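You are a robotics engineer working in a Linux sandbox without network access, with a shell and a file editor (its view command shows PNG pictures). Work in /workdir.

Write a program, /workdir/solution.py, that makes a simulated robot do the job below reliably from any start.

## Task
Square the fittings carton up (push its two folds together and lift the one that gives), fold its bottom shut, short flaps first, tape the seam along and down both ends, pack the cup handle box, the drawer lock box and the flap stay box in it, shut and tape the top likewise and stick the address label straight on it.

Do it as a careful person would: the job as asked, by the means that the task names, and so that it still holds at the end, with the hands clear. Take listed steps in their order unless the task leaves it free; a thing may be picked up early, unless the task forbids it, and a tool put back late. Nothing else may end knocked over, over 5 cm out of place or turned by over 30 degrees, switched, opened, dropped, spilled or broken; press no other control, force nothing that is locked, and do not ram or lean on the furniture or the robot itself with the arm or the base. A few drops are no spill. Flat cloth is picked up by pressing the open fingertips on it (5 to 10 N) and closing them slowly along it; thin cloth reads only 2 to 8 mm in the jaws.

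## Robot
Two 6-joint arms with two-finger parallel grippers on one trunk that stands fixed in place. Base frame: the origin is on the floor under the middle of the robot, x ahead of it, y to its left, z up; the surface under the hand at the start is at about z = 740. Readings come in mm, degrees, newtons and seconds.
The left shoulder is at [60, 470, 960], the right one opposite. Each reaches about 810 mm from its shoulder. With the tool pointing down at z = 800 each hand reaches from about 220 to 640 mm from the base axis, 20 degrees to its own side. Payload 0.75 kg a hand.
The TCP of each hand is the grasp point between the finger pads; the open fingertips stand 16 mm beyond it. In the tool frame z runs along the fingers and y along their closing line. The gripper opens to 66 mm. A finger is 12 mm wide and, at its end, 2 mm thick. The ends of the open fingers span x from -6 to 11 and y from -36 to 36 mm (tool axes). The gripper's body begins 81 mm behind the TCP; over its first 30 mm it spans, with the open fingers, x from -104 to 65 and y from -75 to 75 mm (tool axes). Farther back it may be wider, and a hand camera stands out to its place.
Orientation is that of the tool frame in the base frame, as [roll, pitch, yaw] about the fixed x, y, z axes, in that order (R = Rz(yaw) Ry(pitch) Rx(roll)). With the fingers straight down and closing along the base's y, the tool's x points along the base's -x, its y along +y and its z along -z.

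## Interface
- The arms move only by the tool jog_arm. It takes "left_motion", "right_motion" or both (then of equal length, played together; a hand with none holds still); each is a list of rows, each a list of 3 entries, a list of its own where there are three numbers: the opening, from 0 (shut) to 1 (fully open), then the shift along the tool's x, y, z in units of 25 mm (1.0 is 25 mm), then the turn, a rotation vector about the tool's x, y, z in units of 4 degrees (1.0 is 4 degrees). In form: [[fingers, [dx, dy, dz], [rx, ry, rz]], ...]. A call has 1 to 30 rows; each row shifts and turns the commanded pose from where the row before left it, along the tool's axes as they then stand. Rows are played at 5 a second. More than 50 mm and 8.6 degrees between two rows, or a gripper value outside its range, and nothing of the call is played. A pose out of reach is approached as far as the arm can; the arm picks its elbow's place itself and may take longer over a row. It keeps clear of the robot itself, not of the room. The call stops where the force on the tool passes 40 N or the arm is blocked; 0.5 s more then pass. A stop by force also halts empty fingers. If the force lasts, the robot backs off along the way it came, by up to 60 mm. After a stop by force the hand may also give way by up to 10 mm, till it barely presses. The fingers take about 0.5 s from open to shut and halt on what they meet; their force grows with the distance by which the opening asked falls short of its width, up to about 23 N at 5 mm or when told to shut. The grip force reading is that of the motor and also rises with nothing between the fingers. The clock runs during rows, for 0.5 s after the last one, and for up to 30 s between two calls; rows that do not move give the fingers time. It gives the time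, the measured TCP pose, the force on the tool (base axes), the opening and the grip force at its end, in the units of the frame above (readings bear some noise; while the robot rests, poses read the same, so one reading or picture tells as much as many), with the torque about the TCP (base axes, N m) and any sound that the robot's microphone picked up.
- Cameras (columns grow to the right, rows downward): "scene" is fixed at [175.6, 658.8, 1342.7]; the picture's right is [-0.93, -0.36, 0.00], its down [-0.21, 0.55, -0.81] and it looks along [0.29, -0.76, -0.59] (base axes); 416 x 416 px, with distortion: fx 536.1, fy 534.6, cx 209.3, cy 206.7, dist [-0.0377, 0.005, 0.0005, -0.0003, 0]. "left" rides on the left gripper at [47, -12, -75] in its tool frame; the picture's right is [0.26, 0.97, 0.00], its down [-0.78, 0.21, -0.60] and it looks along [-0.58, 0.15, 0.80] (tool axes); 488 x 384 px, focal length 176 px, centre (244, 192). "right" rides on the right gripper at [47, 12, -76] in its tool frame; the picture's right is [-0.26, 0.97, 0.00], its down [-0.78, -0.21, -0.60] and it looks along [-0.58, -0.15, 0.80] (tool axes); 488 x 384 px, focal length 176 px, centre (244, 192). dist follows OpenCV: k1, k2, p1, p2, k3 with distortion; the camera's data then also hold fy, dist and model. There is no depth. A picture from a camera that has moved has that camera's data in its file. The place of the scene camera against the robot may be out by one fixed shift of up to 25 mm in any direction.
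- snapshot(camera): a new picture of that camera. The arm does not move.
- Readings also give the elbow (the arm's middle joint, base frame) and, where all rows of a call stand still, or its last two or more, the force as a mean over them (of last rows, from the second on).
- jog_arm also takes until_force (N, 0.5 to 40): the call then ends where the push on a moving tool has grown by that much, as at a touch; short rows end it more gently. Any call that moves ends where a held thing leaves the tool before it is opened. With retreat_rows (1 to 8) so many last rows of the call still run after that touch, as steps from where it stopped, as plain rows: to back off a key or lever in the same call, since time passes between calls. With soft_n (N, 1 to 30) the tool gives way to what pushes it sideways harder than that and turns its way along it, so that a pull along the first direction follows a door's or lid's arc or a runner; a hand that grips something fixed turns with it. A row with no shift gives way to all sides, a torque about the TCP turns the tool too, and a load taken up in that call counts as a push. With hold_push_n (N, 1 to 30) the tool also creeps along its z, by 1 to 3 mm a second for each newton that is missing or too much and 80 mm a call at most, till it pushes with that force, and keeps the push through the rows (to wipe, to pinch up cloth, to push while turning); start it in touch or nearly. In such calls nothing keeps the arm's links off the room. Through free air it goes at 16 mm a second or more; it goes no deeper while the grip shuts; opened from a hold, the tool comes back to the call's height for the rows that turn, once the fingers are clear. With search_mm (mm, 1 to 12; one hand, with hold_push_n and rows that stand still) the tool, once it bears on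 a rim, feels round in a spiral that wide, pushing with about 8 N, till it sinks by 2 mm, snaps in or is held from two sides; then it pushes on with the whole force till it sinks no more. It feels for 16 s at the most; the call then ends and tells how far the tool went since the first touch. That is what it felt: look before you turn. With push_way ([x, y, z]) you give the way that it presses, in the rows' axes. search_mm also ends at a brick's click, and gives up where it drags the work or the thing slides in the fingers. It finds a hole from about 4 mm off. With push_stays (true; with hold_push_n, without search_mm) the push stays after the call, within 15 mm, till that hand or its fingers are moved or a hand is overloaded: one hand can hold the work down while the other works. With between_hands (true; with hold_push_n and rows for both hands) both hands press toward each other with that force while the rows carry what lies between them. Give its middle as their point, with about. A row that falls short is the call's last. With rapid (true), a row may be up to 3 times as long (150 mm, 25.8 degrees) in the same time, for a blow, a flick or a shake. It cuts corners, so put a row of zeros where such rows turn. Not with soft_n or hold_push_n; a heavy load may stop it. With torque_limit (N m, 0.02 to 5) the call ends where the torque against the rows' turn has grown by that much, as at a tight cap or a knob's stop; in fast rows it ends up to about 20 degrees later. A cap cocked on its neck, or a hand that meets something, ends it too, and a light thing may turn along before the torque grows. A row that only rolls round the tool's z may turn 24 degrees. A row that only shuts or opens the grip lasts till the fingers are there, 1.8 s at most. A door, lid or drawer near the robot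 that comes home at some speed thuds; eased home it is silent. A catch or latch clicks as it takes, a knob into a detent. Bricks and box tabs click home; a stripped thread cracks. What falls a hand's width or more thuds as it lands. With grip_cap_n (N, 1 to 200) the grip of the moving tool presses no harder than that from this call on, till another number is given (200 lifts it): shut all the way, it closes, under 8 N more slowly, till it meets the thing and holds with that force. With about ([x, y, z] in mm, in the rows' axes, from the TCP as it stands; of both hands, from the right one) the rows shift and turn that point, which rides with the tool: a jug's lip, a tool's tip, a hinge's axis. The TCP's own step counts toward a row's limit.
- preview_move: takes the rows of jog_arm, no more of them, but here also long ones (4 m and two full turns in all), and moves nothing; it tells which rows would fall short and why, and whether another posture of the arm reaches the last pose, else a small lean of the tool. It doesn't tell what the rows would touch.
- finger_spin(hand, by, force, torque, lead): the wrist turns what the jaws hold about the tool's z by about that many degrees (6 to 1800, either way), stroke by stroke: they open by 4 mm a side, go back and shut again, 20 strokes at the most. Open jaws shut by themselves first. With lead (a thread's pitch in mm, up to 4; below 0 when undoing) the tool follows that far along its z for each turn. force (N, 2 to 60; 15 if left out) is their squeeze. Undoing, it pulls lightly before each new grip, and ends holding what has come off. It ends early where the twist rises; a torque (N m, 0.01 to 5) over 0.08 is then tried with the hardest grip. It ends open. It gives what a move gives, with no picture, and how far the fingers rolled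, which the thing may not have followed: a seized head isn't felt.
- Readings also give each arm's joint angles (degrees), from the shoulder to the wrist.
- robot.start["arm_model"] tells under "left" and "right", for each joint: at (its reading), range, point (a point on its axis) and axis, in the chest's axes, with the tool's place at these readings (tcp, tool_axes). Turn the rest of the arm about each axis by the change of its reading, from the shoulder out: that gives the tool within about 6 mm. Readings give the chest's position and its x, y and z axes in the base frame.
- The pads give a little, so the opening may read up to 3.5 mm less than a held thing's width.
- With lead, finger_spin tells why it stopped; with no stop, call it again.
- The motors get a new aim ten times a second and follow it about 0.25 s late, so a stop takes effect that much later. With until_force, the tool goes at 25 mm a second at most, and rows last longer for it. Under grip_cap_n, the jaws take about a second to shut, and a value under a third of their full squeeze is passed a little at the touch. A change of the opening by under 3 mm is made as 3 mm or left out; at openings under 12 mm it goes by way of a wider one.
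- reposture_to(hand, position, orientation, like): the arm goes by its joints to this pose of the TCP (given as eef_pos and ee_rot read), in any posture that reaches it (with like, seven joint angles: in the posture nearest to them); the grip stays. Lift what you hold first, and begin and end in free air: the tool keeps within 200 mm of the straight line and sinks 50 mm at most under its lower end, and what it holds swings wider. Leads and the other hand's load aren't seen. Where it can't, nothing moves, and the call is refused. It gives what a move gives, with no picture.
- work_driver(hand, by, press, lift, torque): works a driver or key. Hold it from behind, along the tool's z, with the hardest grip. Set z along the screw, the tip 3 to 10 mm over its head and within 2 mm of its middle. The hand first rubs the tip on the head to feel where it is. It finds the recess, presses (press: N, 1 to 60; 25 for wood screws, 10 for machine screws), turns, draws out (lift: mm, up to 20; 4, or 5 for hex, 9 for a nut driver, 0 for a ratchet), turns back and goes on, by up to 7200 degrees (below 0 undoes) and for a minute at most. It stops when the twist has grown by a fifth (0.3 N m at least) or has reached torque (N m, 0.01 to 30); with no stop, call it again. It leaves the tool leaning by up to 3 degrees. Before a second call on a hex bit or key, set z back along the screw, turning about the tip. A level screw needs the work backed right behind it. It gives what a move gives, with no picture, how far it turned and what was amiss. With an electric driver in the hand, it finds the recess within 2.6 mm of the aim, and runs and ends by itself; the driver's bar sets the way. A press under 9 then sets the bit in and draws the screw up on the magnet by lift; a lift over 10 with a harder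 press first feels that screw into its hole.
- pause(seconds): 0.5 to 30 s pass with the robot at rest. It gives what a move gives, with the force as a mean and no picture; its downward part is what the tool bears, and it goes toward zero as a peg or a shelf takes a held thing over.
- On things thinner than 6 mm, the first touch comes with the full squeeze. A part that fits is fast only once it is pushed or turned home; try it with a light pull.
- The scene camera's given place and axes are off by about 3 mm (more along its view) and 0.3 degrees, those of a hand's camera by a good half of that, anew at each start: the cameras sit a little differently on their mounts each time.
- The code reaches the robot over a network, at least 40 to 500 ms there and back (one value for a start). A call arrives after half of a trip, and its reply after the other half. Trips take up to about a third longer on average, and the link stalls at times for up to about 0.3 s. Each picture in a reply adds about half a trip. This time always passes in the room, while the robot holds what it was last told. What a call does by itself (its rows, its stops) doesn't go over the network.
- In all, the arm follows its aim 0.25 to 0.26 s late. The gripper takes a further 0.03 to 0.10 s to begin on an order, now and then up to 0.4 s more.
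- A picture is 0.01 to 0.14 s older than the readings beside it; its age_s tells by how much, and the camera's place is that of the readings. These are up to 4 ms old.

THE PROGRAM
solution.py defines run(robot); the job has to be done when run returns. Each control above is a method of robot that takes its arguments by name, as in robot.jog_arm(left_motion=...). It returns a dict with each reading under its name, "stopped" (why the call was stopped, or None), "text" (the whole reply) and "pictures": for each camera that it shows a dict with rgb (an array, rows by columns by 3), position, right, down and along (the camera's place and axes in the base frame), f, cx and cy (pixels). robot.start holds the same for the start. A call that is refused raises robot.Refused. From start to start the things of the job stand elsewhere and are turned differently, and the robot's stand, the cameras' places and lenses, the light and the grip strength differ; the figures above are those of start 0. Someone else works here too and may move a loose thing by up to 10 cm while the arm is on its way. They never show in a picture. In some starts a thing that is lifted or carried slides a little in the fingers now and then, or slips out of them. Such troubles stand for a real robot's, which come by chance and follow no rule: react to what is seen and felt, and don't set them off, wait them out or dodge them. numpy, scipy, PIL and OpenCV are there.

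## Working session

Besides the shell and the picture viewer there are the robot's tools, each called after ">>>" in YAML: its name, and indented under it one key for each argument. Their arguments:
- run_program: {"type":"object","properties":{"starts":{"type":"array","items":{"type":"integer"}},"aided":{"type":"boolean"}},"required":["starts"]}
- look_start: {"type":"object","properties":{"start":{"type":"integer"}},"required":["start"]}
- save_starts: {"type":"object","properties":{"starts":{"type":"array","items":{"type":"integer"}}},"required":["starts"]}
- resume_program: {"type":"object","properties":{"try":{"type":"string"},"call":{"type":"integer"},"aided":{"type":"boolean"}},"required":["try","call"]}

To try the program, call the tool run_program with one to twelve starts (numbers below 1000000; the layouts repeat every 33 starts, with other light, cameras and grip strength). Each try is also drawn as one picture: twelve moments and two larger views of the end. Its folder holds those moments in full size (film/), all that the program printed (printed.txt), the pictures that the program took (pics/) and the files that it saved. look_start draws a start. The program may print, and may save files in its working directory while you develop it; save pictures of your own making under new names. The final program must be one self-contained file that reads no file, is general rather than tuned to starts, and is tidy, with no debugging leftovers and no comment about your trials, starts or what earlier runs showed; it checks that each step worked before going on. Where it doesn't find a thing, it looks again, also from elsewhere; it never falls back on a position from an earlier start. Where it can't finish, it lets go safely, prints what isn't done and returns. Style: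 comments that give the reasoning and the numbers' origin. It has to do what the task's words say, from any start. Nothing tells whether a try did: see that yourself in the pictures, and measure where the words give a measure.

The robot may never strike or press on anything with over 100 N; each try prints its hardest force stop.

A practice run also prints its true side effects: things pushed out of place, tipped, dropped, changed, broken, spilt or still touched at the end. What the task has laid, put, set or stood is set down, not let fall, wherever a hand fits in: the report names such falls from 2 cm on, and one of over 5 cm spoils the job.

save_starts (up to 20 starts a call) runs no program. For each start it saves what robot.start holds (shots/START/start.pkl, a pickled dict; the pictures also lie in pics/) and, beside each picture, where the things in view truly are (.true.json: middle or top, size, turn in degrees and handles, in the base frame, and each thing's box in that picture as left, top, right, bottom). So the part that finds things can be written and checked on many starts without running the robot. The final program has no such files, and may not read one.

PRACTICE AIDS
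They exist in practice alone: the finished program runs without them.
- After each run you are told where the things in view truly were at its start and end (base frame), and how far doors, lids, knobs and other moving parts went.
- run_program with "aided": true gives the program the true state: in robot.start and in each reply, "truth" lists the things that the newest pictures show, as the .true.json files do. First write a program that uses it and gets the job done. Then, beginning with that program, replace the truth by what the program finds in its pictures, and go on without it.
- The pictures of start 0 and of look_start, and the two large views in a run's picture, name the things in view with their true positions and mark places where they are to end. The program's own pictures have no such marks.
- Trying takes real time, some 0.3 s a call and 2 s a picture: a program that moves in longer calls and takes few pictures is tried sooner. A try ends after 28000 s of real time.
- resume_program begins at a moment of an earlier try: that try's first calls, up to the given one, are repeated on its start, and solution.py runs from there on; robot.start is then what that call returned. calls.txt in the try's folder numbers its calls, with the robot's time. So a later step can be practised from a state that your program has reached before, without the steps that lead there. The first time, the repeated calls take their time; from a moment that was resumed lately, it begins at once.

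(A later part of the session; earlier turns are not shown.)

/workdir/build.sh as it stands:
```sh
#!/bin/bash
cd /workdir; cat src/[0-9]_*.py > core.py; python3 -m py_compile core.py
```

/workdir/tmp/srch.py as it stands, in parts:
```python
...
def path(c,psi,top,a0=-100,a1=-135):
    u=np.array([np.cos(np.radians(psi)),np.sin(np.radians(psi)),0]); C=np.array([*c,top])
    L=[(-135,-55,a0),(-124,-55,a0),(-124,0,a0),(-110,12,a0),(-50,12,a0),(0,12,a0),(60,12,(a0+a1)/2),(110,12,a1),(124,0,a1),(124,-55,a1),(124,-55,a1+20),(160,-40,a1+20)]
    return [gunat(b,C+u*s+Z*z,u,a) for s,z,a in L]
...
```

```bash
cd /workdir && cat src/5_carton.py
```

```text
def route(script, arm):
    return [aim for plan, _ in script for aim in plan.get(arm, ())]


class Folder(Bench):
    """Moving and folding the carton. A script is a list of (plan, mm a row): its first plan leads through
    free air to just short of the carton. Scripts depend on the carton's place alone, so they also serve to
    find a place where the hands can do them."""

    guesses = ()   # the states that the carton may be in, if it has been touched since it was last seen

    def see(self):
        """Looks at the carton from both ends."""
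        if self.guesses:
            block = self.guesses[0].block()
            target, way = block.at(z=TABLE + max(block.height - 70, 0)), np.clip(wrap(block.yaw - 100, 180) + 100, 70, 135)
            self.views = self.look({arm: self.vantage(arm, target, way + 90 + 90 * arm.side, 40) for arm in self.arms})
            self.carton, self.guesses = find_carton(self.views, *self.guesses), ()
        return self.carton

    def fits(self, script):
        return script and all(self.clear(aims) and reachable(arm, aims, 4) for arm in self.arms if (aims := route(script, arm)))

    def suits(self, carton, *scripts):
        """It stands with its middle well on the table, touches nothing, and the hands can do these scripts."""
        rim = carton.block().rim()
        return (carton.x > self.near_edge + 80 and all(thing.distance(rim) > 8 for thing in self.obstacles())
                and all(self.fits(script(carton)) for script in scripts))

    def place_for(self, scripts, xy, yaw):
        """The place nearest to xy that suits with 8 mm to spare, which is how well the carton can be set down."""
        for shift in sorted(product(range(-60, 121, 10), range(-150, 151, 10)), key=size):
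            if all(self.suits(self.carton.put(np.add(xy, shift) + spare, yaw), *scripts) for spare in ((8, 0), (-8, 0), (0, 8), (0, -8))):
                return self.carton.put(np.add(xy, shift), yaw)
        raise Hitch("there is no room to work on the carton")

    def in_place(self, scripts, xy, yaw):
        """Whether the carton lies well for these scripts. If not, it is moved towards a place where it does."""
        carton = self.carton
        if abs(wrap(carton.yaw - yaw)) < 6 and self.suits(carton, *scripts):
            return True
        goal = self.place_for(scripts, xy, carton.yaw + wrap(yaw - carton.yaw))
        if carton.shear < 60 or carton.lower_shut and carton.long_left > 80:
            self.drag_carton(goal)
        elif carton.lying or carton.long_left + carton.long_right > 20:
            self.work(self.carrying(carton, goal), goal)
        else:
            self.work(self.towing(carton, goal), goal)
        return False

    def begin(self, script, *outcomes):
        """Goes to the beginning of a script and makes sure that the carton is still there."""
        plan = script[0][0]
        self.rest(*(arm for arm in self.arms if arm not in plan))
        self.guesses = (self.carton,)
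        self.body.enter({arm: route(script, arm) for arm in plan})
        self.approach(plan)
        demand(still_there(self.pictures(*plan), self.carton), "the carton has been moved")
        self.guesses = *outcomes, self.carton

    def perform(self, script, **options):
        for plan, mm in script:
            self.move(plan, mm, 5, **options)

    def work(self, script, *outcomes):
        self.begin(script, *outcomes)
        self.perform(script[1:])

    # ---- moving it

    def drag_carton(self, goal):
        """Flat or shut, it is drawn by its top. Two hands turn it by 50 degrees at a time;
        if the left one can't reach, the right one fetches it."""
        carton, by = self.carton, np.clip(goal.yaw - self.carton.yaw, -50, 50)
        top, apart, across, force = (TABLE + 10, 100, 90 - by / 2, 5) if carton.lying else (carton.top[2], 75, carton.yaw, 12)
        goal = goal._replace(yaw=carton.yaw + by)
        middles = {share: carton.towards(goal, share).middle for share in np.linspace(0, 1, 5)}
        routes = {arm: self.pressing(arm, [middle + apart * arm.side * heading(across + by * share) for share, middle in middles.items()],
                                     top, tilts=(30, 45, 55, 15)) for arm in self.arms}
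        if not all(routes.values()):
            routes, goal = {self.right: self.pressing(self.right, middles.values(), top)}, goal._replace(yaw=carton.yaw)
            demand(routes[self.right], "the carton is out of reach")
        self.begin([({arm: [aims[0].moved(Z * 90)] for arm, aims in routes.items()}, 35)], goal)
        self.drag(routes, force)

    def towing(self, carton, goal):
        """The right hand pinches the near long flap. That turns an open carton without shearing it."""
        def pinch(share, up, gap):
            there = carton.towards(goal, share)
            return Aim(there.top - there.n * 77 + Z * (42 + up), lean(there.u, 0), gap)

        return [({self.right: [pinch(*station) for station in stations]}, mm) for stations, mm in (
            ([(0, 75, 40), (0, 45, 40)], 35), ([(0, 0, 40)], 15), ([(0, 0, 0)] * 3, 15),
            ([(share, 0.5, 0) for share in np.linspace(0, 1, 7)[1:]], 15), ([(1, 0, 33)] * 3, 15), ([(1, 70, 33)], 30))]

    def carrying(self, carton, goal, rolls=(0, 0), lifts=(32, 32), hold=np.zeros(3)):
        """The open fingertips of both hands clamp the short walls, `hold` off their middle, and slide the carton
        or roll it about the line between them, just clear of the table. The hands come in `lifts` off the level."""
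        corners = np.concatenate(carton.parts()) - carton.middle - hold
        end = goal.middle + turn(Z, goal.yaw - carton.yaw) @ turn(carton.u, rolls[1] - rolls[0]) @ hold

        def clamp(arm, share, up, apart, force=0):
            roll, lift = (a + (b - a) * share for a, b in (rolls, lifts))
            u, lowest = carton.towards(goal, share).u, (corners @ turn(carton.u, roll - rolls[0])[2]).min()
            p = point((carton.middle + hold) * (1 - share) + end * share, TABLE - lowest + up)
            return Aim(p + u * arm.side * apart, turn(u, roll) @ lean(-u * arm.side, 90 - lift), JAWS, -u * arm.side * force)

        up = 4 if rolls[0] == rolls[1] else 12
        return [(self.both(clamp, (0, 80, 150), (0, 0, 135)), 35),
                (self.both(clamp, (0, 0, 116), (0, 0, 112, 15)), 8),
                (self.both(clamp, *((share, up, 112, 15) for share in np.linspace(0, 1, 7))), 12),
                (self.both(clamp, (1, 0, 112, 15)), 6),
                (self.both(clamp, (1, 0, 112), (1, 0, 140)), 10),
                (self.both(clamp, (1, 110, 170)), 35)]

    def rolled(self, carton):
        """A quarter turn: the tube onto its top flaps, and once its bottom is taped, back and over onto that."""
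        if carton.lying:
            return carton._replace(lying=0, shear=90, yaw=90)
        return Carton(carton.x, carton.y, 90, lying=1, lower_shut=1)

    def rolling(self, carton):
        if not carton.lying:
            return self.carrying(carton, self.rolled(carton), (90, 0), (0, 22))
        if carton.lower_shut:   # held high, for the fingers' rail stands on end
            return self.carrying(carton, self.rolled(carton), (90, 0), (0, 25), 25 * Z + 20 * carton.n)
        return self.carrying(carton, self.rolled(carton), (0, 90), (22, 15))

    def roll(self):
        if self.in_place([self.rolling], (320, -165), 90):
            self.work(self.rolling(self.carton), self.rolled(self.carton))

    # ---- squaring it

    def squaring(self, carton):
        """The left fingertips hold one fold on the table, the right ones push against the other and lift it.
        The creases spring back by 45 degrees, so the walls are bent on to their stop at 135: the hands keep
        squeezing the two folds together while the carton rocks up on the fold between them."""
        u, first = carton.u, max(carton.shear - 5, 0)
        held = point(carton, 746) + u * (112 + 75 * cos(carton.shear))
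        pivot = point(held - u * 222, 744)

        def press(arm, angle, inwards, up=0):
            if arm is self.left:
                return Aim(held - u * min(inwards if angle == first else 10, 10) + Z * up, lean(-u, 48), JAWS)
            return Aim(pivot + 151 * (Z * sin(angle) - u * cos(angle)) + u * inwards + Z * up, lean(u, 40), JAWS)

        def squeeze(arm, angle, rocked, lift, inwards=3, up=0):
            wall, foot = Z * sin(angle - rocked) - u * cos(angle - rocked), pivot - 12 * u - Z
            folds = foot + 222 * (u * cos(rocked) + Z * sin(rocked)) + 7 * wall, foot + 150 * wall
            along = unit(folds[1] - folds[0]) * inwards
            if arm is self.left:
                R = lean(-u, 90 - lift)
                return Aim(folds[0] + along + 6 * R[:, 0] + Z * up, R, JAWS)
            return Aim(folds[1] - along + Z * up / 3, lean(u, 40 + 0.7 * rocked), JAWS)

        lifting = ((10, 20), (20, 20), (30, 20), (40, 15), (50, 5), (70, 0), (85, 0), (97, 0))
        return [(self.both(press, (first, -14, 120), (first, -14, 25)), 35),
                (self.both(press, (first, -14)), 8),
                (self.both(press, (first, 10)), 5),
                (self.both(press, *(station for station in lifting if station[0] > first)), 8),
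                (self.both(squeeze, (104, 6, 33), (112, 12, 22), (122, 17, 12), (132, 21, 6), (137, 22, 5, 8)), 7),
                (self.both(squeeze, (125, 15, 14), (112, 7, 28), (100, 1, 38), (90, 0, 40, 0), (84, 0, 40, -10)), 7),
                (self.both(squeeze, (84, 0, 40, -55, 150)), 35)]

    def square(self):
        def opened(carton, shear=83):
            return carton.put(point(carton, 0) + carton.u * (75 * (cos(carton.shear) - cos(shear)) - 12), carton.yaw)._replace(shear=shear)

        if self.in_place([self.squaring, lambda carton: self.rolling(opened(carton))], (325, -230), 90):
            script = self.squaring(self.carton)
            self.begin(script, opened(self.carton), opened(self.carton, 35))
            # The folds are only 7 mm thick, so the fingertips first feel for the table.
            heights = self.bear({arm: aims[0] for arm, aims in script[1][0].items() if self.carton.shear < 15}, 3)
            self.perform([({arm: [aim.moved(Z * heights.get(arm, 0)) for aim in aims] for arm, aims in plan.items()}, mm)
                          for plan, mm in script[2:]])

    def true_up(self):
        """Spread fingertips that clamp the short walls set these square to the long ones."""
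        def script(carton):
            return self.carrying(carton, carton, lifts=(22, 22))

        if self.in_place([script], (325, -150), 90):
            self.work(script(self.carton), self.carton._replace(shear=90))

    # ---- folding the flaps

    def folding_short(self, carton):
        """Each hand's inner finger folds a short flap in. A flap springs back to about half the angle that it was
        bent to, so the jaws then straddle the wall and pinch the flap against it: from 160 degrees it ends level."""
        def straddle(arm, out, up, gap=48, tilt=0, push=np.zeros(2)):
            way = carton.u * arm.side
            R = turn(np.cross(Z, way), tilt)
            return Aim(carton.middle + way * out + Z * (HINGE_SHORT + up) + R @ way * gap / 2, R @ lean(carton.n, 0), gap,
                       -way * push[0] - Z * push[1])

        def fold(arm, angle):
            far, face = 50 - angle / 8, np.array([cos(angle), sin(angle)])
            return straddle(arm, *(111 - far * sin(angle), far * cos(angle)) + 4 * face, 48, 18 - angle / 7, 3 * face)

        return [(self.both(straddle, (165, 110, 48, 18), (140, 55, 48, 18)), 35),
                (self.both(straddle, (121, 50, 48, 18)), 10),
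                (self.both(fold, *zip(range(15, 91, 15))), 10),
                (self.both(straddle, (73, -10), (73, -33)), 8),
                (self.both(straddle, (86, -33, 30), *[(96, -33, 17)] * 3), 4),
                (self.both(straddle, (73, -33), (73, -33), (73, 37), (100, 110, 48, 20)), 10)]

    def fold_short_flaps(self):
        if self.in_place([self.folding_short], (325, -60), 90):
            self.work(self.folding_short(self.carton), self.carton._replace(short=88))

    def folding_long(self, carton):
        """Both long flaps at once, so that the pushes cancel: they take 7 N each, and the carton weighs about 1 N."""
        def fold(arm, angle, force, far, off=4):
            out = carton.n * arm.side
            way, face = Z * cos(angle) - out * sin(angle), out * cos(angle) + Z * sin(angle)
            return Aim(carton.middle + Z * HINGE_LONG + out * 77 + way * far + face * (off + angle / 30), lean(-Y * arm.side, 45), 0, -face * force)

        return [(self.both(fold, (0, 0, 125, 30), (0, 0, 62, 30)), 35),
                *((self.both(fold, (angle, 7.5 * min(angle / 12, 1), 64 - angle / 10)), 6) for angle in (0, 10, 18, 27, 38, 50, 63, 77, 90)),
                (self.both(fold, (90, 5, 55), (75, 4, 55), (60, 2, 55), (40, 0, 55, 8), (30, 0, 70, 40)), 10)]

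    def fold_long_flaps(self):
        """The carton is first turned to where it will be taped, for with these flaps folded it has no handle."""
        if self.in_place([self.folding_long, self.taping], (355, -115), 135):
            carton, extra = self.carton, 0.0
            script = self.folding_long(carton)
            self.begin(script, carton._replace(long_left=47, long_right=47))
            for plan, mm in script[1:-1]:
                # The left arm is pushed across its first joint, which is soft: it adds 0.14 N for each mm that it trails.
                self.move({**plan, self.left: [aim._replace(push=aim.push - carton.n * extra) for aim in plan[self.left]]}, mm)
                extra += 0.14 * self.body.lag(self.left) @ carton.n * self.left.aim.push.any()
            self.perform(script[-1:])
```

```bash
cd /workdir && cat src/6_tape.py src/7_run.py
```

```text
HANDLE = 18.0   # the gun's handle, between the jaws


class Taper(Folder):
    """The tape gun, in the right hand."""

    # Where the fingertips are on the gun, in its axes. The hand leans towards the head, so that the gun
    # can hang from it; from a grip straight across the handle it would swing down and creep out.
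    usual_grasp = grasp = np.array([41.0, 0, -18]), lean(X, 45, camera_up=True)

    def see_gun(self):
        arm, gun = self.right, self.gun
        views = self.look({arm: self.vantage(arm, point(gun, TABLE) + 70 * heading(gun.yaw), gun.yaw, 0, 230)})
        try:
            self.gun = find_gun(views, gun)
        except Hitch:
            self.gun = find_gun(self.sweep(arm))

    def shift_gun(self, goal):
        """Draws the gun over the table by its handle, unless it lies near enough to the goal."""
        def on(gun, up, gap):
            return Aim(point(gun, TABLE + 8 + up) + 35 * heading(gun.yaw), lean(heading(gun.yaw), 0), gap)

        arm = self.right
        for _ in range(4):
            self.see_gun()
            if size(np.subtract(self.gun, goal)[:2]) < 15 and abs(wrap(self.gun.yaw - goal.yaw)) < 8:
                return
            self.approach({arm: [on(self.gun, 130, JAWS), on(self.gun, 55, JAWS)]})
            self.gun = find_gun(self.pictures(arm), self.gun)
            self.move({arm: on(self.gun, 0, JAWS)}, 15)
            self.grip(arm)
            self.move({arm: on(goal, 1, 0)}, 12, 5, holding=HANDLE)
            self.gun = goal
            self.grip(arm, JAWS)
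            self.move({arm: on(goal, 120, JAWS)})
        raise Hitch("the tape gun won't lie where it should")

    def gun_at(self, p, R, gap=0):
        return Aim(p + R @ self.grasp[0], R @ self.grasp[1], gap)

    def roller_at(self, p, way, angle, push=np.zeros(3)):
        """The roller's middle at p, rolling along `way`; at -90 degrees the gun hangs straight down."""
        R = frame(np.cross(Z, way), way * cos(angle) + Z * sin(angle))
        aim = self.gun_at(p - R @ ROLLER, R)
        return aim._replace(push=push, at=p - aim.p)

    def raising(self, gun):
        """Up by the handle while the head stays on the table, then low over it and round towards the carton."""
        p, R = gun.pose()
        head = point(p + R[:, 0] * 248, TABLE)
        swing = [self.gun_at(head + Q @ (p - head) + Z * min(angle, 3) - R[:, 0] * max(1.5 * angle - 30, 0), Q @ R)
                 for angle in range(0, 61, 10) for Q in [turn(R[:, 1], angle)]]
        return swing, [swing[-1].moved(30 * Z - 20 * R[:, 0])] + [
            self.roller_at(np.array([x, y, z]), heading(way), angle)
            for x, y, z, way, angle in ((480, -540, 790.0, -30, -80), (440, -480, 800.0, 30, -90), (450, -400, 800.0, 90, -90))]

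    def reaching(self, gun):
        grip, way = self.gun_at(*gun.pose(), JAWS), heading(gun.yaw)
        return [Aim(grip.p + 110 * Z + 35 * way, lean(way, 20, camera_up=True), JAWS), grip.moved(35 * Z), grip]

    def gun_stand(self):
        """Where the gun can be picked up: with the handle nearer than 400 the leaning hand would touch the robot,
        and it is turned about its head as far as is needed to keep the wrist from passing through straight."""
        home = self.gun_home
        for by in range(0, 45, 5):
            x, y, _ = point(home, 0) + 200 * (heading(home.yaw) - heading(home.yaw + by))
            gun = Gun(max(x, 405), y, home.yaw + by)
            if reachable(self.right, self.reaching(gun) + self.raising(gun)[0][:5], 15):
                return gun
        raise Hitch("the tape gun can't be picked up")

    def take_gun(self):
        arm = self.right
        self.grasp = self.usual_grasp
        self.shift_gun(self.gun_stand())
        above, near, grip = self.reaching(self.gun)
        self.body.enter({arm: [above, near, grip, *sum(self.raising(self.gun), [])]})
        self.approach({arm: near}, mm=20)
        self.move({arm: grip}, 10, rest=2)
        self.grip(arm)
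        demand(abs(self.body.gap(arm) - HANDLE + 2) < 5, "the tape gun isn't in the jaws")
        (p, R), (tips, axes) = self.gun.pose(), self.body.pose(arm)
        self.grasp = (tips - p) @ R * (1, 0, 1), R.T @ grip.R
        swing, carry = self.raising(self.gun)
        self.move({arm: swing[1:]}, 15, 4, holding=HANDLE)
        self.move({arm: carry}, 30, 6, holding=HANDLE)

    def lay_gun_down(self):
        arm = self.right
        swing, carry = self.raising(self.gun)
        self.move({arm: carry[::-1]}, 30, 6, holding=HANDLE)
        self.move({arm: swing[::-1]}, 15, 4, holding=HANDLE)
        self.grip(arm, JAWS)
        self.move({arm: self.reaching(self.gun)[1::-1]})

    def taping(self, carton):
        """The left hand holds the flaps shut, at first astride the seam and then beside it. The roller, 12 in radius,
        runs up one end wall, along the seam and down the other; the tape takes hold from about 5 N on. The gun leans
        more and more ahead, so that the roller meets the far wall and the blade stays off the tape."""
        u, n, top = carton.u, carton.n, carton.top

        def astride(up, force=0):
            return Aim(top + 80 * u + up * Z, lean(-u, 40), JAWS, -force * Z)

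        def beside(up, force=0, along=20, across=52):
            return Aim(top + along * u + across * n + up * Z, lean(heading(carton.yaw + 115), 55), 0, -force * Z)

        def roll(*stations):
            return {self.right: [self.roller_at(top + along * u + up * Z, u, angle, force * (u * cos(way) + Z * sin(way)))
                                 for along, up, angle, force, way in stations]}

        return [({self.left: [astride(65)]}, 35),
                (roll((-170, -58, -90, 0, 0), (-137, -58, -90, 0, 0)), 15),
                ({self.left: [astride(40, 5), astride(20, 12), astride(3, 14)]}, 8),
                (roll((-124, -58, -90, 0, 0), *[(-124, -58, -90, 11, 0)] * 2), 4),
                (roll((-124, -20, -90, 12, 0), (-124, -8, -90, 10, 0)), 8),
                # The push eases at the corner, or the roller would shoot over it and the blade cut.
                (roll((-124, -2, -90, 5, 0), (-124, 6, -90, 3, 0), (-122, 15, -90, 2, 0), (-113, 14, -90, 2, -45), (-108, 12, -90, 8, -80)), 4),
                (roll((-20, 12, -90, 8, -90)), 10),
                ({self.left: [astride(3), astride(60), beside(90, 0, 100, 90), beside(25)]}, 30),
                ({self.left: [beside(4, 12)]}, 8),
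                (roll((30, 12, -115, 8, -90), (80, 12, -145, 8, -90)), 16),
                (roll((100, 12, -145, 8, -90), (122, 10, -145, 6, -90), (124, -8, -145, 9, 180), (124, -47, -145, 9, 180)), 5),
                # Tipping the gun back brings the blade onto the tape.
                (roll(*((124, -50, angle, 7, 180) for angle in (-136, -130, -124, -116))), 8),
                (roll((150, -50, -116, 0, 0), (160, 50, -100, 0, 0), (-170, 50, -90, 0, 0)), 30),
                ({self.left: [beside(4), beside(90, 0, 60, 100)]}, 30)]

    def tape(self):
        if self.in_place([self.taping], (355, -115), 135):
            carton = self.carton
            self.rest(*self.arms)
            self.take_gun()
            script = self.taping(carton)
            self.approach(script[0][0])
            self.pictures(self.left)
            self.approach(script[1][0], holding=HANDLE)
            self.pictures(self.left)
            self.guesses = carton._replace(long_left=90, long_right=90), carton
            for plan, mm in script[2:]:
                self.move(plan, mm, 4, holding=HANDLE * (self.right in plan))
            self.lay_gun_down()
            self.taped = self.see().long_left > 80


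# Where each box goes: along and across the carton, the floor's height there, the grip's distance from the box's
# middle, and the hand's tilt and roll. The short flaps swing down to 55 from the middle, so two boxes lie side by
# side there and the third on top of them. The tilt lifts the hand's housing over the long flap.
PACKING = {"blue": (-27, 36, 747, 28, 20, 0), "red": (33, 36, 747, 28, 20, -4), "green": (0, 12, 786, 10, 0, 0)}


class Job(Taper):
    taped = labelled = False

    def __init__(self, robot):
        super().__init__(robot)
        self.boxes = {}

    def stowing(self, carton, colour):
        box, (along, across, floor, offset, tilt, roll) = self.boxes[colour], PACKING[colour]
        R = turn(carton.n, roll) @ lean(carton.n, tilt)
        height = floor + (box.length / 2 + offset) * sin(tilt) + (box.height - 5) * cos(tilt)
        aim = Aim(point(carton.middle + along * carton.u + across * carton.n, height) + TIPS * R[:, 2], R, 0)
        above, free = aim.moved(Z * (990 - height)), aim.opened(box.width + 8)
        return [({self.left: aims}, mm) for aims, mm in (
            ([Aim(above.p + 220 * carton.u, lean(heading(-40), 0), 0), above], 30), ([aim.moved(40 * Z)], 15), ([aim, aim], 6),
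            ([free] * 3, 6), ([above.opened(free.gap)], 20))]

    def pack(self):
        colour, arm = next(iter(self.boxes)), self.left
        if self.in_place([lambda carton: self.stowing(carton, colour), self.folding_short], (305, -20), 90):
            self.rest(*self.arms)
            self.park(colour)
            box, offset = self.boxes[colour], PACKING[colour][3]
            self.take(colour, min(self.packing_grips(colour, box), key=lambda way: abs(wrap(box.yaw + way + 20))), offset)
            script = self.stowing(self.carton, colour)
            self.move({arm: [arm.aim.moved(Z * 90), *script[0][0][arm]]}, 30, holding=box.width)
            self.body.trim(arm)
            self.pictures(arm)
            self.perform(script[1:3], holding=box.width)
            self.perform(script[3:])
            self.pictures(arm)
            del self.boxes[colour]
            self.guesses = (self.carton,)

    def peeling(self, pitch, side):
        way = heading(self.feeder.yaw)
        end = self.feeder.at(-83, 0, 815)
        return [({self.left: [pinch(end + along * way + up * Z, way, tilt, gap, side) for along, up, tilt, gap in stations]}, mm) for stations, mm in (
            ([(-60, 70, pitch + 10, 26), (-25, 10, pitch, 26)], 35), ([(-10, 0, pitch, 26), (14, -1, pitch, 26)], 8),
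            ([(14, -1, pitch, 0)] * 4, 8), ([(-15, 5, pitch, 0)], 5), ([(-50, 50, pitch, 0), (-70, 130, 30, 0)], 8))]

    def labelling(self, carton, side):
        way = -carton.u
        end = carton.top + 33 * carton.n + 57 * way

        def lay(angle, up=0, gap=0, back=0):
            return pinch(end - way * (100 * cos(angle) + back) + Z * (100 * sin(angle) + up), way, 50, gap, side)

        def dab(along, up, force=0):
            return Aim(end - along * way + up * Z, lean(heading(carton.yaw - 35), 35), 0, -force * Z)

        return [({self.left: [lay(60, 50), lay(60, 30)], self.right: [dab(-70, 90), dab(-50, 60)]}, 35),
                ({self.left: [lay(angle) for angle in (60, 48, 30, 15, 7)]}, 6),
                ({self.right: [dab(15, 28), dab(15, 2, 6)]}, 10),
                ({self.left: [lay(7, 0, 13)] * 3 + [lay(7, 2, 13, 35)]}, 4),
                ({self.left: [lay(7, 80, 13, 90)]}, 30),
                ({self.right: [dab(*station) for before, along in ((15, 45), (45, 75), (75, 102))
                               for station in ((before, 12), (along, 12), (along, 2, 8), (along, 2, 8))]}, 8),
                ({self.right: [dab(102, 12), dab(0, 90)]}, 30)]

    def label(self):
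        arm = self.left
        ways = {(pitch, side): hand(aims) for pitch in (20, 27, 35, 42) for side in (1, -1)
                if reachable(arm, aims := route(self.peeling(pitch, side), arm), 10) and PLATE.distance(hand(aims)) > 4}

        def way_past(carton):
            return next((way for way, swept in ways.items() if carton.block().distance(swept) > 8
                         and self.fits(self.labelling(carton, way[1]))), None)

        if way_past(self.carton) or self.in_place([lambda carton: way_past(carton) and self.labelling(carton, way_past(carton)[1])], (340, -150), 120):
            pitch, side = way_past(self.carton)
            self.rest(*self.arms)
            self.look({arm: self.vantage(arm, self.feeder.at(-40, 0, 815), self.feeder.yaw, 15, 150)})
            script = self.peeling(pitch, side)
            self.body.enter({arm: route(script, arm)})
            self.approach(script[0][0])
            self.pictures(arm)
            self.perform(script[1:])
            self.pictures(arm)
            script = self.labelling(self.carton, side)
            self.body.enter({arm: route(script, arm) for arm in self.arms})
            self.approach(script[0][0])
            self.pictures(*self.arms)
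            self.perform(script[1:])
            self.guesses = (self.carton,)
            self.labelled = True

    def put_gun_back(self):
        self.rest(*self.arms)
        self.shift_gun(self.gun_home)
        self.rest(self.right)

    def next_step(self):
        """What the carton, as it is seen, needs next."""
        carton = self.see()
        if carton.lying:
            self.taped = False
            return self.square if carton.shear < 70 else self.roll
        if carton.lower_shut and self.boxes:
            return self.pack
        if carton.short < 45:
            return self.true_up if abs(carton.shear - 90) > 3 else self.fold_short_flaps
        if min(carton.long_left, carton.long_right) < 20:
            return self.fold_long_flaps
        if not self.taped:
            return self.tape
        if not carton.lower_shut:
            return self.roll
        return None if self.labelled else self.label

    def prepare(self):
        self.attempt(self.survey)
        self.clear_the_way()
        self.rest(*self.arms)
        self.guesses = (self.carton,)

    def finish(self):
        for _ in range(60):
            step = self.attempt(self.next_step)
            if not step:
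                return self.attempt(self.put_gun_back)
            try:
                step()
            except Hitch as hitch:
                print(f"{step.__name__.replace('_', ' ')}: {hitch}")
                self.withdraw()
        raise Hitch("too many steps have gone wrong")


def pinch(p, way, pitch, gap, side):
    """The fingers point along `way` and down by the pitch, one above the other."""
    return Aim(p, frame(way * cos(pitch) - Z * sin(pitch), side * np.cross(Z, way)), gap)


def run(robot):
    job = Job(robot)
    try:
        job.prepare()
        job.finish()
    except Hitch as hitch:
        print(f"The job isn't done: {hitch}")
```

```bash
cd /workdir && cat dev.py lg.sh dryall.sh solution.py; cat dry2.py dryx.py; cat tmp/sub.py mont.py
```

```text
"""development harness around core.py: logs calls, pictures, truth; checkpoints for resume"""
import sys,os,pickle,glob,traceback,time
sys.path.insert(0,'/workdir')
import numpy as np, cv2, core
np.set_printoptions(precision=1,suppress=True,linewidth=160)
LOG=None; TAP=None
def say(*a):
    global LOG
    if LOG is None: LOG=open('log.txt','w',buffering=1)
    print(*a,file=LOG)
class Tap:
    def __init__(s,robot,n=0):
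        global TAP; TAP=s
        s.robot=robot; s.start=robot.start; s.Refused=robot.Refused; s.n=n; s.truth={}; s.fresh={}; s.out=open('calls.pkl','wb'); s.note('start',{},s.start); s.body=None
        os.makedirs('my',exist_ok=True)
    def note(s,name,k,r):
        s.fresh={t['name']:t for t in r.get('truth') or []}; s.truth.update(s.fresh)
        pickle.dump((s.n,name,k,r),s.out); s.out.flush()
    def __getattr__(s,name):
        def f(**k):
            try: r=getattr(s.robot,name)(**k)
            except s.Refused as e: say('   REFUSED',name,e); raise
            s.n+=1; s.note(name,k,r)
            if name=='snapshot': cv2.imwrite(f"my/{s.n:03d}_{k['camera']}.png",r['pictures'][k['camera']]['rgb'][:,:,::-1])
            if r.get('stopped'): say('   STOP',r['stopped'][:110])
            for key in r:
                if 'out of reach' in key or key=='heard': say('  ',key[:24],r[key])
            return r
        return f
def line(b,arms,tag=''):
    r=b.reply
    say(f"#{TAP.n} {tag}t{r['clock']:.0f}",' | '.join(f"{a.name[0]} {a.aim.p.round().astype(int)} e{b.lag(a).round().astype(int)} F{np.round(r.get(a.name+'_mean force',r[a.name+'_wrist_force'])).astype(int)} o{b.gap(a):.0f}" for a in arms))
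_move=core.Body.move
def move(s,plan,*a,**k):
    try: return _move(s,plan,*a,**k)
    finally: line(s,list(plan))
core.Body.move=move
def load(run):
    d=run if os.path.isdir(run) else glob.glob(f'/workdir/runs/{run}*')[0]; f=open(d+'/calls.pkl','rb'); L=[]
    while True:
        try: L.append(pickle.load(f))
        except EOFError: return L

# ---- job harness
def tstate():
    o=[]
    for n,t in sorted(TAP.fresh.items()):
        if 'now' in t: o.append(n.replace('fittings carton ','').replace(' flap','').replace(' bottom','B').replace(' top','T').replace(' wall','W')+'=%g'%round(t['now']))
    t=TAP.fresh.get('fittings carton inside')
    return (f"in{np.round(t['top']).astype(int)} {t['yaw']:.0f} " if t else '')+' '.join(x for x in o if not x.endswith(('=0','=-0')))
def logged(name,extra=None):
    f=getattr(core,name)
    def g(*a,**k):
        try: r=f(*a,**k)
        except core.Hitch as e: say('  ',name,'FAILED',e); raise
        say('  ',name,np.round(np.array(r,float),1),extra(a,r) if extra else ''); return r
    setattr(core,name,g)
def tr(n):
    t=TAP.truth.get(n); return f"true {t['handles'][0] if 'handles' in t else t['centre']} {t['yaw']} {t.get('tilt')}" if t else ''
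AGREE=[]
_ag=core.Match.agreement
def ag(s,n): r=_ag(s,n); AGREE.append(r); return r
core.Match.agreement=ag
last=lambda:'agree %.2f '%AGREE[-1]
logged('find_carton',lambda a,r:last()+tstate()); logged('find_box',lambda a,r:last()+a[1]+' '+tr(core.BOX_NAMES[a[1]])); logged('find_gun',lambda a,r:last()+tr('red tape gun'))
logged('find_feeder',lambda a,r:last()+tr('label feeder')); logged('find_table'); logged('calibrate'); logged('still_there',lambda a,r:last())
for n in ('find_label','tape_seen','held_gun','held_label'):
    if hasattr(core,n): logged(n,lambda a,r,n=n:(last() if AGREE else '')+tr('address label' if 'label' in n else 'red tape gun'))
def checkpoint(job,tag):
    b=job.body; r=b.robot; b.robot=None; reply=b.reply; b.reply={k:v for k,v in reply.items() if k!='pictures'}; views=job.__dict__.pop('views',None)
    os.makedirs('cp',exist_ok=True); pickle.dump(job,open(f'cp/{TAP.n}.pkl','wb')); b.robot=r; job.views=views
    say(f'== CP {TAP.n} {tag} t{reply["clock"]:.0f}')
_next=core.Job.next_step
def next_step(s):
    checkpoint(s,''); r=_next(s); say('== STEP',r and r.__name__)
    if r and (r.__name__ in STOP or TAP.n>LIMIT): raise SystemExit
    return r
next_step.__name__='next_step'; core.Job.next_step=next_step
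_wd=core.Hands.withdraw; HITCHES=[]
def withdraw(s):
    say('== HITCH',repr(sys.exc_info()[1])); HITCHES.append(1)
    if len(HITCHES)>MAXH: raise SystemExit
    _wd(s)
core.Hands.withdraw=withdraw
STOP=(); LIMIT=10**6; MAXH=3
def run(robot,resume=None,stop=(),maxh=3,limit=10**6,then=None):
    global STOP,MAXH,LIMIT; STOP,MAXH,LIMIT=stop,maxh,limit
    try:
        if resume:
            job=pickle.load(open(glob.glob(f'/workdir/runs/{resume[0]}*/cp/{resume[1]}.pkl')[0],'rb')); job.body.robot=Tap(robot,resume[1])
            then(job) if then else job.finish()
        else: core.run(Tap(robot))
    except SystemExit: say('== stopped')
    except Exception: say(traceback.format_exc()); raise
#!/bin/bash
# lg.sh [run] : condensed log
d=$(ls -d /workdir/runs/${1:-[0-9]}* | sort | tail -1); cat $d/log.txt | sed 's/  */ /g; s/\[ /[/g; s/\. / /g; s/\.\]/]/g' | cut -c1-190
#!/bin/bash
cd /workdir; ./build.sh; python3 dry2.py $(seq 0 2 32) > tmp/a.txt 2>&1 & python3 dry2.py $(seq 1 2 32) > tmp/b.txt 2>&1; wait
cat tmp/a.txt tmp/b.txt | grep -v "roll: left hits plate  @\[2[56]" | sed "s/{'t': \([0-9]*\).*'rep': \([0-9]*\)}/t\1 r\2/; s/  */ /g" | cut -c1-130 | tr '\n' '|' | sed 's/| !!/\n !!/g; s/|\([a-zA-Z]\)/\n\1/g'; echo
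import sys; sys.path.insert(0,'/workdir')
import dev
def run(robot): dev.run(robot,maxh=1)
"""kinematic dry run of core.py on the true layouts: python3 dry2.py [-v] layouts..."""
import sys,pickle,time,traceback
sys.path.insert(0,'/workdir')
import numpy as np, core
from core import *
np.set_printoptions(precision=0,suppress=True,linewidth=200)
LAY=pickle.load(open('/workdir/tmp/lay2.pkl','rb'))
EDGE={15:228,29:240,13:268,20:268,25:268,10:315}
V='-v' in sys.argv
class W: pass
def world(k):
    e,T=LAY[k]; w=W(); w.edge=(EDGE.get(k,215),max(e[1],276))
    f=T.get('label feeder') or dict(centre=np.add(T['address label']['centre'],[26,0,0]),yaw=-90); w.feeder=Block(*f['centre'][:2],wrap(f['yaw']+90,180),118,120,75)
    w.boxes={c:Block(*T[n]['centre'][:2],T[n]['yaw'],*BOXES[c]) for c,n in BOX_NAMES.items()}
    g=T.get('red tape gun'); w.gun=Gun(*g['handles'][0][:2],g['yaw']) if g else Gun(*[(315,-561,-7),(426,-561,0),(315,-682,21),(380,-620,5),(420,-680,-7)][k%5])
    c=T['fittings carton']; u=heading(c['yaw']+180); w.carton=Carton(*(np.array(c['centre'])-75*u)[:2],(c['yaw']+180)%360,shear=3,lying=1)
    w.leaf=None
    for n,t in T.items():
        if 'leaflet' in n: w.leaf=t
    return w
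class Fake:
    class Refused(Exception): pass
    start=pickle.load(open('/workdir/shots/0/start.pkl','rb'))
J=None; NOTES=[]; STEP=['']; FREE=[False]; STAT=dict(t=0,calls=0,pics=0)
def note(s):
    key=(STEP[0],s.split('@')[0])
    if key not in [n[0] for n in NOTES]: NOTES.append((key,f'   !! {STEP[0]}: {s}'))
def dense(aim):
    return hand([aim])
def check(free):
    if not hasattr(J,'feeder'): return
    P={a:dense(a.aim) for a in J.arms}
    for a in J.arms:
        if not a.moving: continue
        p=P[a]; body=p[-len(HAND):]; at=f'@{a.aim.p}'
        if body[:,2].min()<TABLE+3: note(f'{a.name} body table {at}')
        for name,b in [('plate',PLATE),('feeder',J.feeder),('label',J.obstacles()[1])]+[('gun',g) for g in J.gun.blocks() if not(a is J.right and STEP[0] in('tape','put_gun_back'))]+[(c,b) for c,b in J.boxes.items() if c!=getattr(J,'busy',None)]:
            if b.distance(p)<1 and not(name in('label','feeder') and STEP[0]=='label' and not free): note(f'{a.name} hits {name} {"free" if free else ""} {at}')
        if free:
            c=J.guesses[0] if J.guesses else J.carton
            if c.block().distance(p)<2: note(f'{a.name} hits carton free {at}')
        room=a.room(a.q)
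        if room<1: note(f'{a.name} room @{room:.0f} q{a.q} {a.aim.p}')
    d=np.linalg.norm(P[J.left][:,None]-P[J.right][None],axis=2).min()
    if d<22: note(f'hands close @{d:.0f} {J.left.aim.p} {J.right.aim.p}')
def play(s,rows,options):
    for a in s.arms: a.moving=a in rows[0][1]
    for leg,row in rows:
        for a,(aim,q) in row.items():
            if np.abs(q-a.q).max()>40: note(f'{a.name} joint jump @{a.q} {q}')
            a.aim,a.q=aim,q
        check(FREE[0])
    STAT['t']+=len(rows)*0.2+0.9; STAT['calls']+=1
def call(s,name,**k):
    a=s.left if k['hand']=='left' else s.right; q1=np.delete(k['like'],2); q0=a.q.copy(); aim=a.aim
    for b in s.arms: b.moving=b is a
    if V: print('      repost',a.name,q0,'->',q1)
    for t in np.linspace(0,1,15):
        q=q0+(q1-q0)*t; a.aim=Aim(*a.chain(q)[:2],aim.gap); a.q=q
        r=a.room; a.room=lambda q:99; check(True); del a.room
    a.aim,a.q=aim,q0; s.reply=dict(s.reply,stopped=None); STAT['t']+=3; STAT['calls']+=1; STAT['rep']=STAT.get('rep',0)+1
_enter=Body.enter
def enter(s,*a,**k):
    FREE[0]=True
    try: return _enter(s,*a,**k)
    finally: FREE[0]=False
def picture(s,arm): STAT['pics']+=1; STAT['t']+=0.4
Body.play=play; Body.call=call; Body.enter=enter; Body.picture=picture; Body.trim=lambda s,*a:None
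_pose=Body.pose
def bear(s,plan,force):
    if plan: s.move(plan)
    return dict.fromkeys(plan,0.)
Hands.bear=bear
Body.pose=lambda s,a:(a.aim.p,a.aim.R) if a.aim else _pose(s,a)
_stock=Body.take_stock
Body.take_stock=lambda s,*a:None if s.left.aim else _stock(s)
_reck=Body.reckon
Body.reckon=lambda s,a:None if a.aim else _reck(s,a)
_demand=demand
def dem(c,t):
    if not any(x in t for x in('jaws','left the fingers')): _demand(c,t)
core.demand=dem
core.calibrate=lambda *a:300
core.find_table=lambda v:WORLD.edge
core.find_feeder=lambda *a,**k:WORLD.feeder
core.find_box=lambda v,c,f,near=None,**k:near or J.boxes.get(c) or WORLD.boxes[c]
core.find_gun=lambda v,near=None:near or WORLD.gun
core.find_flat_carton=lambda v:WORLD.carton
core.find_carton=lambda v,*e:e[0]
core.still_there=lambda *a:True
for extra in getattr(sys.modules.get('dryx') or __import__('dryx'),'PATCH'): extra(core,lambda:J)
def wrapstep(name):
    f=getattr(Job,name)
    def g(s,*a,**k):
        old=STEP[0]; STEP[0]=name
        if name in('park','take'): s.busy=a[0]
        if V: print('  ',name,*a,np.array(getattr(s,'carton',())),f"t{STAT['t']:.0f}")
        try: return f(s,*a,**k)
        finally: STEP[0]=old if name in('park','take','see') else name
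    g.__name__=name; setattr(Job,name,g)
for n in 'park take square roll true_up fold_short_flaps fold_long_flaps tape pack label put_gun_back'.split(): wrapstep(n)
_wd=Job.withdraw
def wd(s): raise SystemExit
Job.withdraw=wd
if __name__=='__main__':
  for k in [int(a) for a in sys.argv[1:] if a!='-v'] or range(33):
    WORLD=world(k); NOTES.clear(); STAT.update(t=0,calls=0,pics=0,rep=0); t0=time.time(); J=Job(Fake()); ok='ok'
    try: J.prepare(); J.finish()
    except SystemExit: ok='FAILED'
    except Exception: ok='CRASH'; traceback.print_exc()
    print(k,ok,{a:round(b) for a,b in STAT.items()},f'cpu {time.time()-t0:.0f}')
    for n in NOTES: print(n[1])
PATCH=[]
def sub(f,*pairs):
    f='/workdir/'+f; s=open(f).read()
    for a,b in pairs:
        assert s.count(a)==1,(f,a,s.count(a)); s=s.replace(a,b)
    open(f,'w').write(s)
import sys,cv2,numpy as np
# usage: mont.py out scale cols files...
out,sc,cols=sys.argv[1],float(sys.argv[2]),int(sys.argv[3]); fs=sys.argv[4:]
ims=[]
for f in fs:
    a=cv2.imread(f); a=cv2.resize(a,None,fx=sc,fy=sc,interpolation=cv2.INTER_CUBIC if sc>1 else cv2.INTER_AREA)
    cv2.putText(a,f.split('/')[-1][:-4],(4,14),0,0.5,(0,255,255),1); ims.append(a)
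H=max(a.shape[0] for a in ims); W=max(a.shape[1] for a in ims)
rows=(len(ims)+cols-1)//cols
M=np.zeros((rows*H,cols*W,3),np.uint8)
for i,a in enumerate(ims): M[i//cols*H:i//cols*H+a.shape[0],i%cols*W:i%cols*W+a.shape[1]]=a
cv2.imwrite(out,M)
```

```bash
cd /workdir && ./build.sh && cat > solution.py <<'E'
import sys; sys.path.insert(0,'/workdir')
import dev
def run(robot): dev.run(robot,maxh=1)
E
ls runs/059*/cp; ./lg.sh 059 | tail -25
```

```text
51.pkl
70.pkl
 STOP stopped in row 6 (right hand): the force on the tool passed its limit at 41 N (the readings are from after the
#62 t96 l [381 -134 755] e[0 0 0] F[0 -1 1] o0 | r [378 -334 753] e[0 0 0] F[0 1 2] o0
== HITCH Hitch('stopped in row 6 (right hand): the force on the tool passed its limit at 41 N (the readings are from after the stop); the commanded pose is now the measured one')
#63 t97 l [381 -134 755] e[5 3 0] F[3 -3 1] o25
#64 t99 l [369 -112 813] e[-2 -1 5] F[3 -5 -2] o25
#65 t101 l [369 -112 1010] e[-4 -1 6] F[-3 5 -2] o25
#66 t104 l [310 330 1000] e[-3 -1 -2] F[1 -1 0] o66
#67 t106 r [378 -334 753] e[-2 -2 -1] F[1 1 4] o25
#68 t108 r [369 -344 816] e[-3 -3 -4] F[3 1 -2] o25
#69 t110 r [369 -344 1010] e[0 -5 -7] F[0 0 -2] o25
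#70 t112 r [310 -450 1000] e[-2 -3 -3] F[2 1 1] o66
== CP 70 t112
#71 t116 l [325 -70 914] e[-1 3 6] F[-2 3 0] o66 | r [325 -310 914] e[-3 -4 -4] F[-2 0 1] o66
 find_carton [380.3 -232.4 88.4 1.1 0 0 0 1 0 ] agree 1.00 in[337 -154 818] -92 backW=178 leftW=2 rightW=2
== STEP square
#74 t120 l [382 -132 837] e[0 0 7] F[-3 6 1] o0 | r [379 -332 837] e[0 -3 -2] F[-3 -2 1] o0
#75 t120 l [382 -132 837] e[0 0 7] F[-3 5 0] o0 | r [379 -332 837] e[0 -3 -2] F[-3 -1 1] o0
#76 t122 l [382 -132 837] e[0 0 7] F[-3 5 0] o0 | r [379 -332 837] e[1 -2 -2] F[-2 0 1] o0
 still_there 1.0 agree 0.99 
#79 t123 l [382 -132 837] e[-1 0 0] F[-4 5 1] o0 | r [379 -332 837] e[-1 -1 -2] F[-1 0 -1] o0
#80 t124 l [382 -132 772] e[0 -1 -2] F[0 0 2] o0 | r [379 -332 772] e[-3 -1 0] F[1 -1 1] o0
 STOP stopped in row 6 (right hand): the force on the tool passed its limit at 46 N (the readings are from after the
#81 t126 l [381 -132 754] e[0 0 0] F[0 0 2] o0 | r [377 -334 754] e[0 0 0] F[-1 0 6] o0
== HITCH Hitch('stopped in row 6 (right hand): the force on the tool passed its limit at 46 N (the readings are from after the stop); the commanded pose is now the measured one')
== stopped
```

>>> run_program:
  starts: [30]
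  aided: true

```text
start 30: the program ran to its end; ended at 184 s after 130 calls; force stops 2, the hardest at 40 N; side effects: none; picture: runs/060_start30/film.png
truly, at the start (base frame, mm): fittings carton middle [380.0, -155.0, 742.0], turned -90.0 degrees; cup handle box middle [278.0, 141.0, 761.0], turned -115.0 degrees; fittings carton inside top [335.0, -155.0, 818.0], turned -90.0 degrees; drawer lock box middle [369.0, 248.0, 760.0], turned -100.0 degrees; flap stay box middle [473.0, 21.0, 757.0], turned 179.0 degrees; address label middle [505.0, 140.0, 815.0], turned -90.0 degrees; fittings carton left bottom flap middle [295.0, -120.0, 748.0], turned to 0.0 degrees (shut 90.0, open 0.0); fittings carton left wall middle [380.0, -120.0, 748.0], turned to 2.0 degrees (shut 90.0, open 0.0); fittings carton front bottom flap middle [291.0, -155.0, 742.0], turned to 0.0 degrees (shut 90.0, open 0.0); fittings carton left top flap middle [465.0, -120.0, 748.0], turned to 0.0 degrees (shut 90.0, open 0.0); fittings carton front top flap middle [469.0, -155.0, 742.0], turned to 0.0 degrees (shut 90.0, open 0.0); fittings carton back bottom flap middle [291.0, -305.0, 751.0], turned to 0.0 degrees (shut 90.0, open 0.0); fittings carton back wall middle [380.0, -305.0, 751.0], turned to 178.0 degrees (shut 90.0, open 0.0); label feeder middle [531.0, 140.0, 777.0], turned -90.0 degrees; fittings carton right bottom flap middle [295.0, -340.0, 744.0], turned to -0.0 degrees (shut 90.0, open 0.0); fittings carton right wall middle [380.0, -340.0, 744.0], turned to 2.0 degrees (shut 90.0, open 0.0)
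truly, at the end (base frame, mm): fittings carton middle [328.0, -120.0, 742.0], turned -90.0 degrees; cup handle box middle [273.0, 231.0, 761.0], turned -90.0 degrees; fittings carton inside top [283.0, -119.0, 818.0], turned -90.0 degrees; drawer lock box middle [369.0, 248.0, 760.0], turned -100.0 degrees; flap stay box middle [484.0, 277.0, 757.0], turned 1.0 degrees; address label middle [505.0, 140.0, 815.0], turned -90.0 degrees; fittings carton left wall middle [328.0, -85.0, 748.0], turned to 2.0 degrees (shut 90.0, open 0.0); fittings carton right wall middle [326.0, -305.0, 744.0], turned to 2.0 degrees (shut 90.0, open 0.0); fittings carton left top flap middle [413.0, -85.0, 748.0], turned to 0.0 degrees (shut 90.0, open 0.0); fittings carton right top flap middle [411.0, -305.0, 744.0], turned to 0.0 degrees (shut 90.0, open 0.0); fittings carton left bottom flap middle [243.0, -84.0, 748.0], turned to 0.0 degrees (shut 90.0, open 0.0); fittings carton back wall middle [327.0, -270.0, 751.0], turned to 178.0 degrees (shut 90.0, open 0.0); fittings carton right bottom flap middle [242.0, -304.0, 744.0], turned to 0.1 degrees (shut 90.0, open 0.0); fittings carton front top flap middle [417.0, -120.0, 742.0], turned to 0.1 degrees (shut 90.0, open 0.0); fittings carton back top flap middle [416.0, -270.0, 751.0], turned to 0.0 degrees (shut 90.0, open 0.0); fittings carton front bottom flap middle [239.0, -119.0, 742.0], turned to 0.1 degrees (shut 90.0, open 0.0)
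truly, parts that move: fittings carton left bottom flap turns from 90 (shut) to 0 (open) degrees: 0 at the start, 0 to 0 on the way, 0 at the end; fittings carton left wall turns from 90 (shut) to 0 (open) degrees: 2 at the start, 2 to 2 on the way, 2 at the end; fittings carton front bottom flap turns from 90 (shut) to 0 (open) degrees: 0 at the start, 0 to 0.1 on the way, 0.1 at the end; fittings carton left top flap turns from 90 (shut) to 0 (open) degrees: 0 at the start, 0 to 0 on the way, 0 at the end; fittings carton front top flap turns from 90 (shut) to 0 (open) degrees: 0 at the start, 0 to 0.1 on the way, 0.1 at the end; fittings carton back bottom flap turns from 90 (shut) to 0 (open) degrees: 0 at the start, 0 to 0 on the way, 0 at the end; fittings carton back wall turns from 90 (shut) to 0 (open) degrees: 178 at the start, 178 to 178 on the way, 178 at the end; fittings carton right bottom flap turns from 90 (shut) to 0 (open) degrees: -0 at the start, -0 to 0.1 on the way, 0.1 at the end
square: stopped in row 6 (right hand): the force on the tool passed its limit at 40 N (the readings are from after the stop); the commanded pose is now the measured one
square: stopped in row 5 (right hand): the force on the tool passed its limit at 40 N (the readings are from after the stop); the commanded pose is now the measured one
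```

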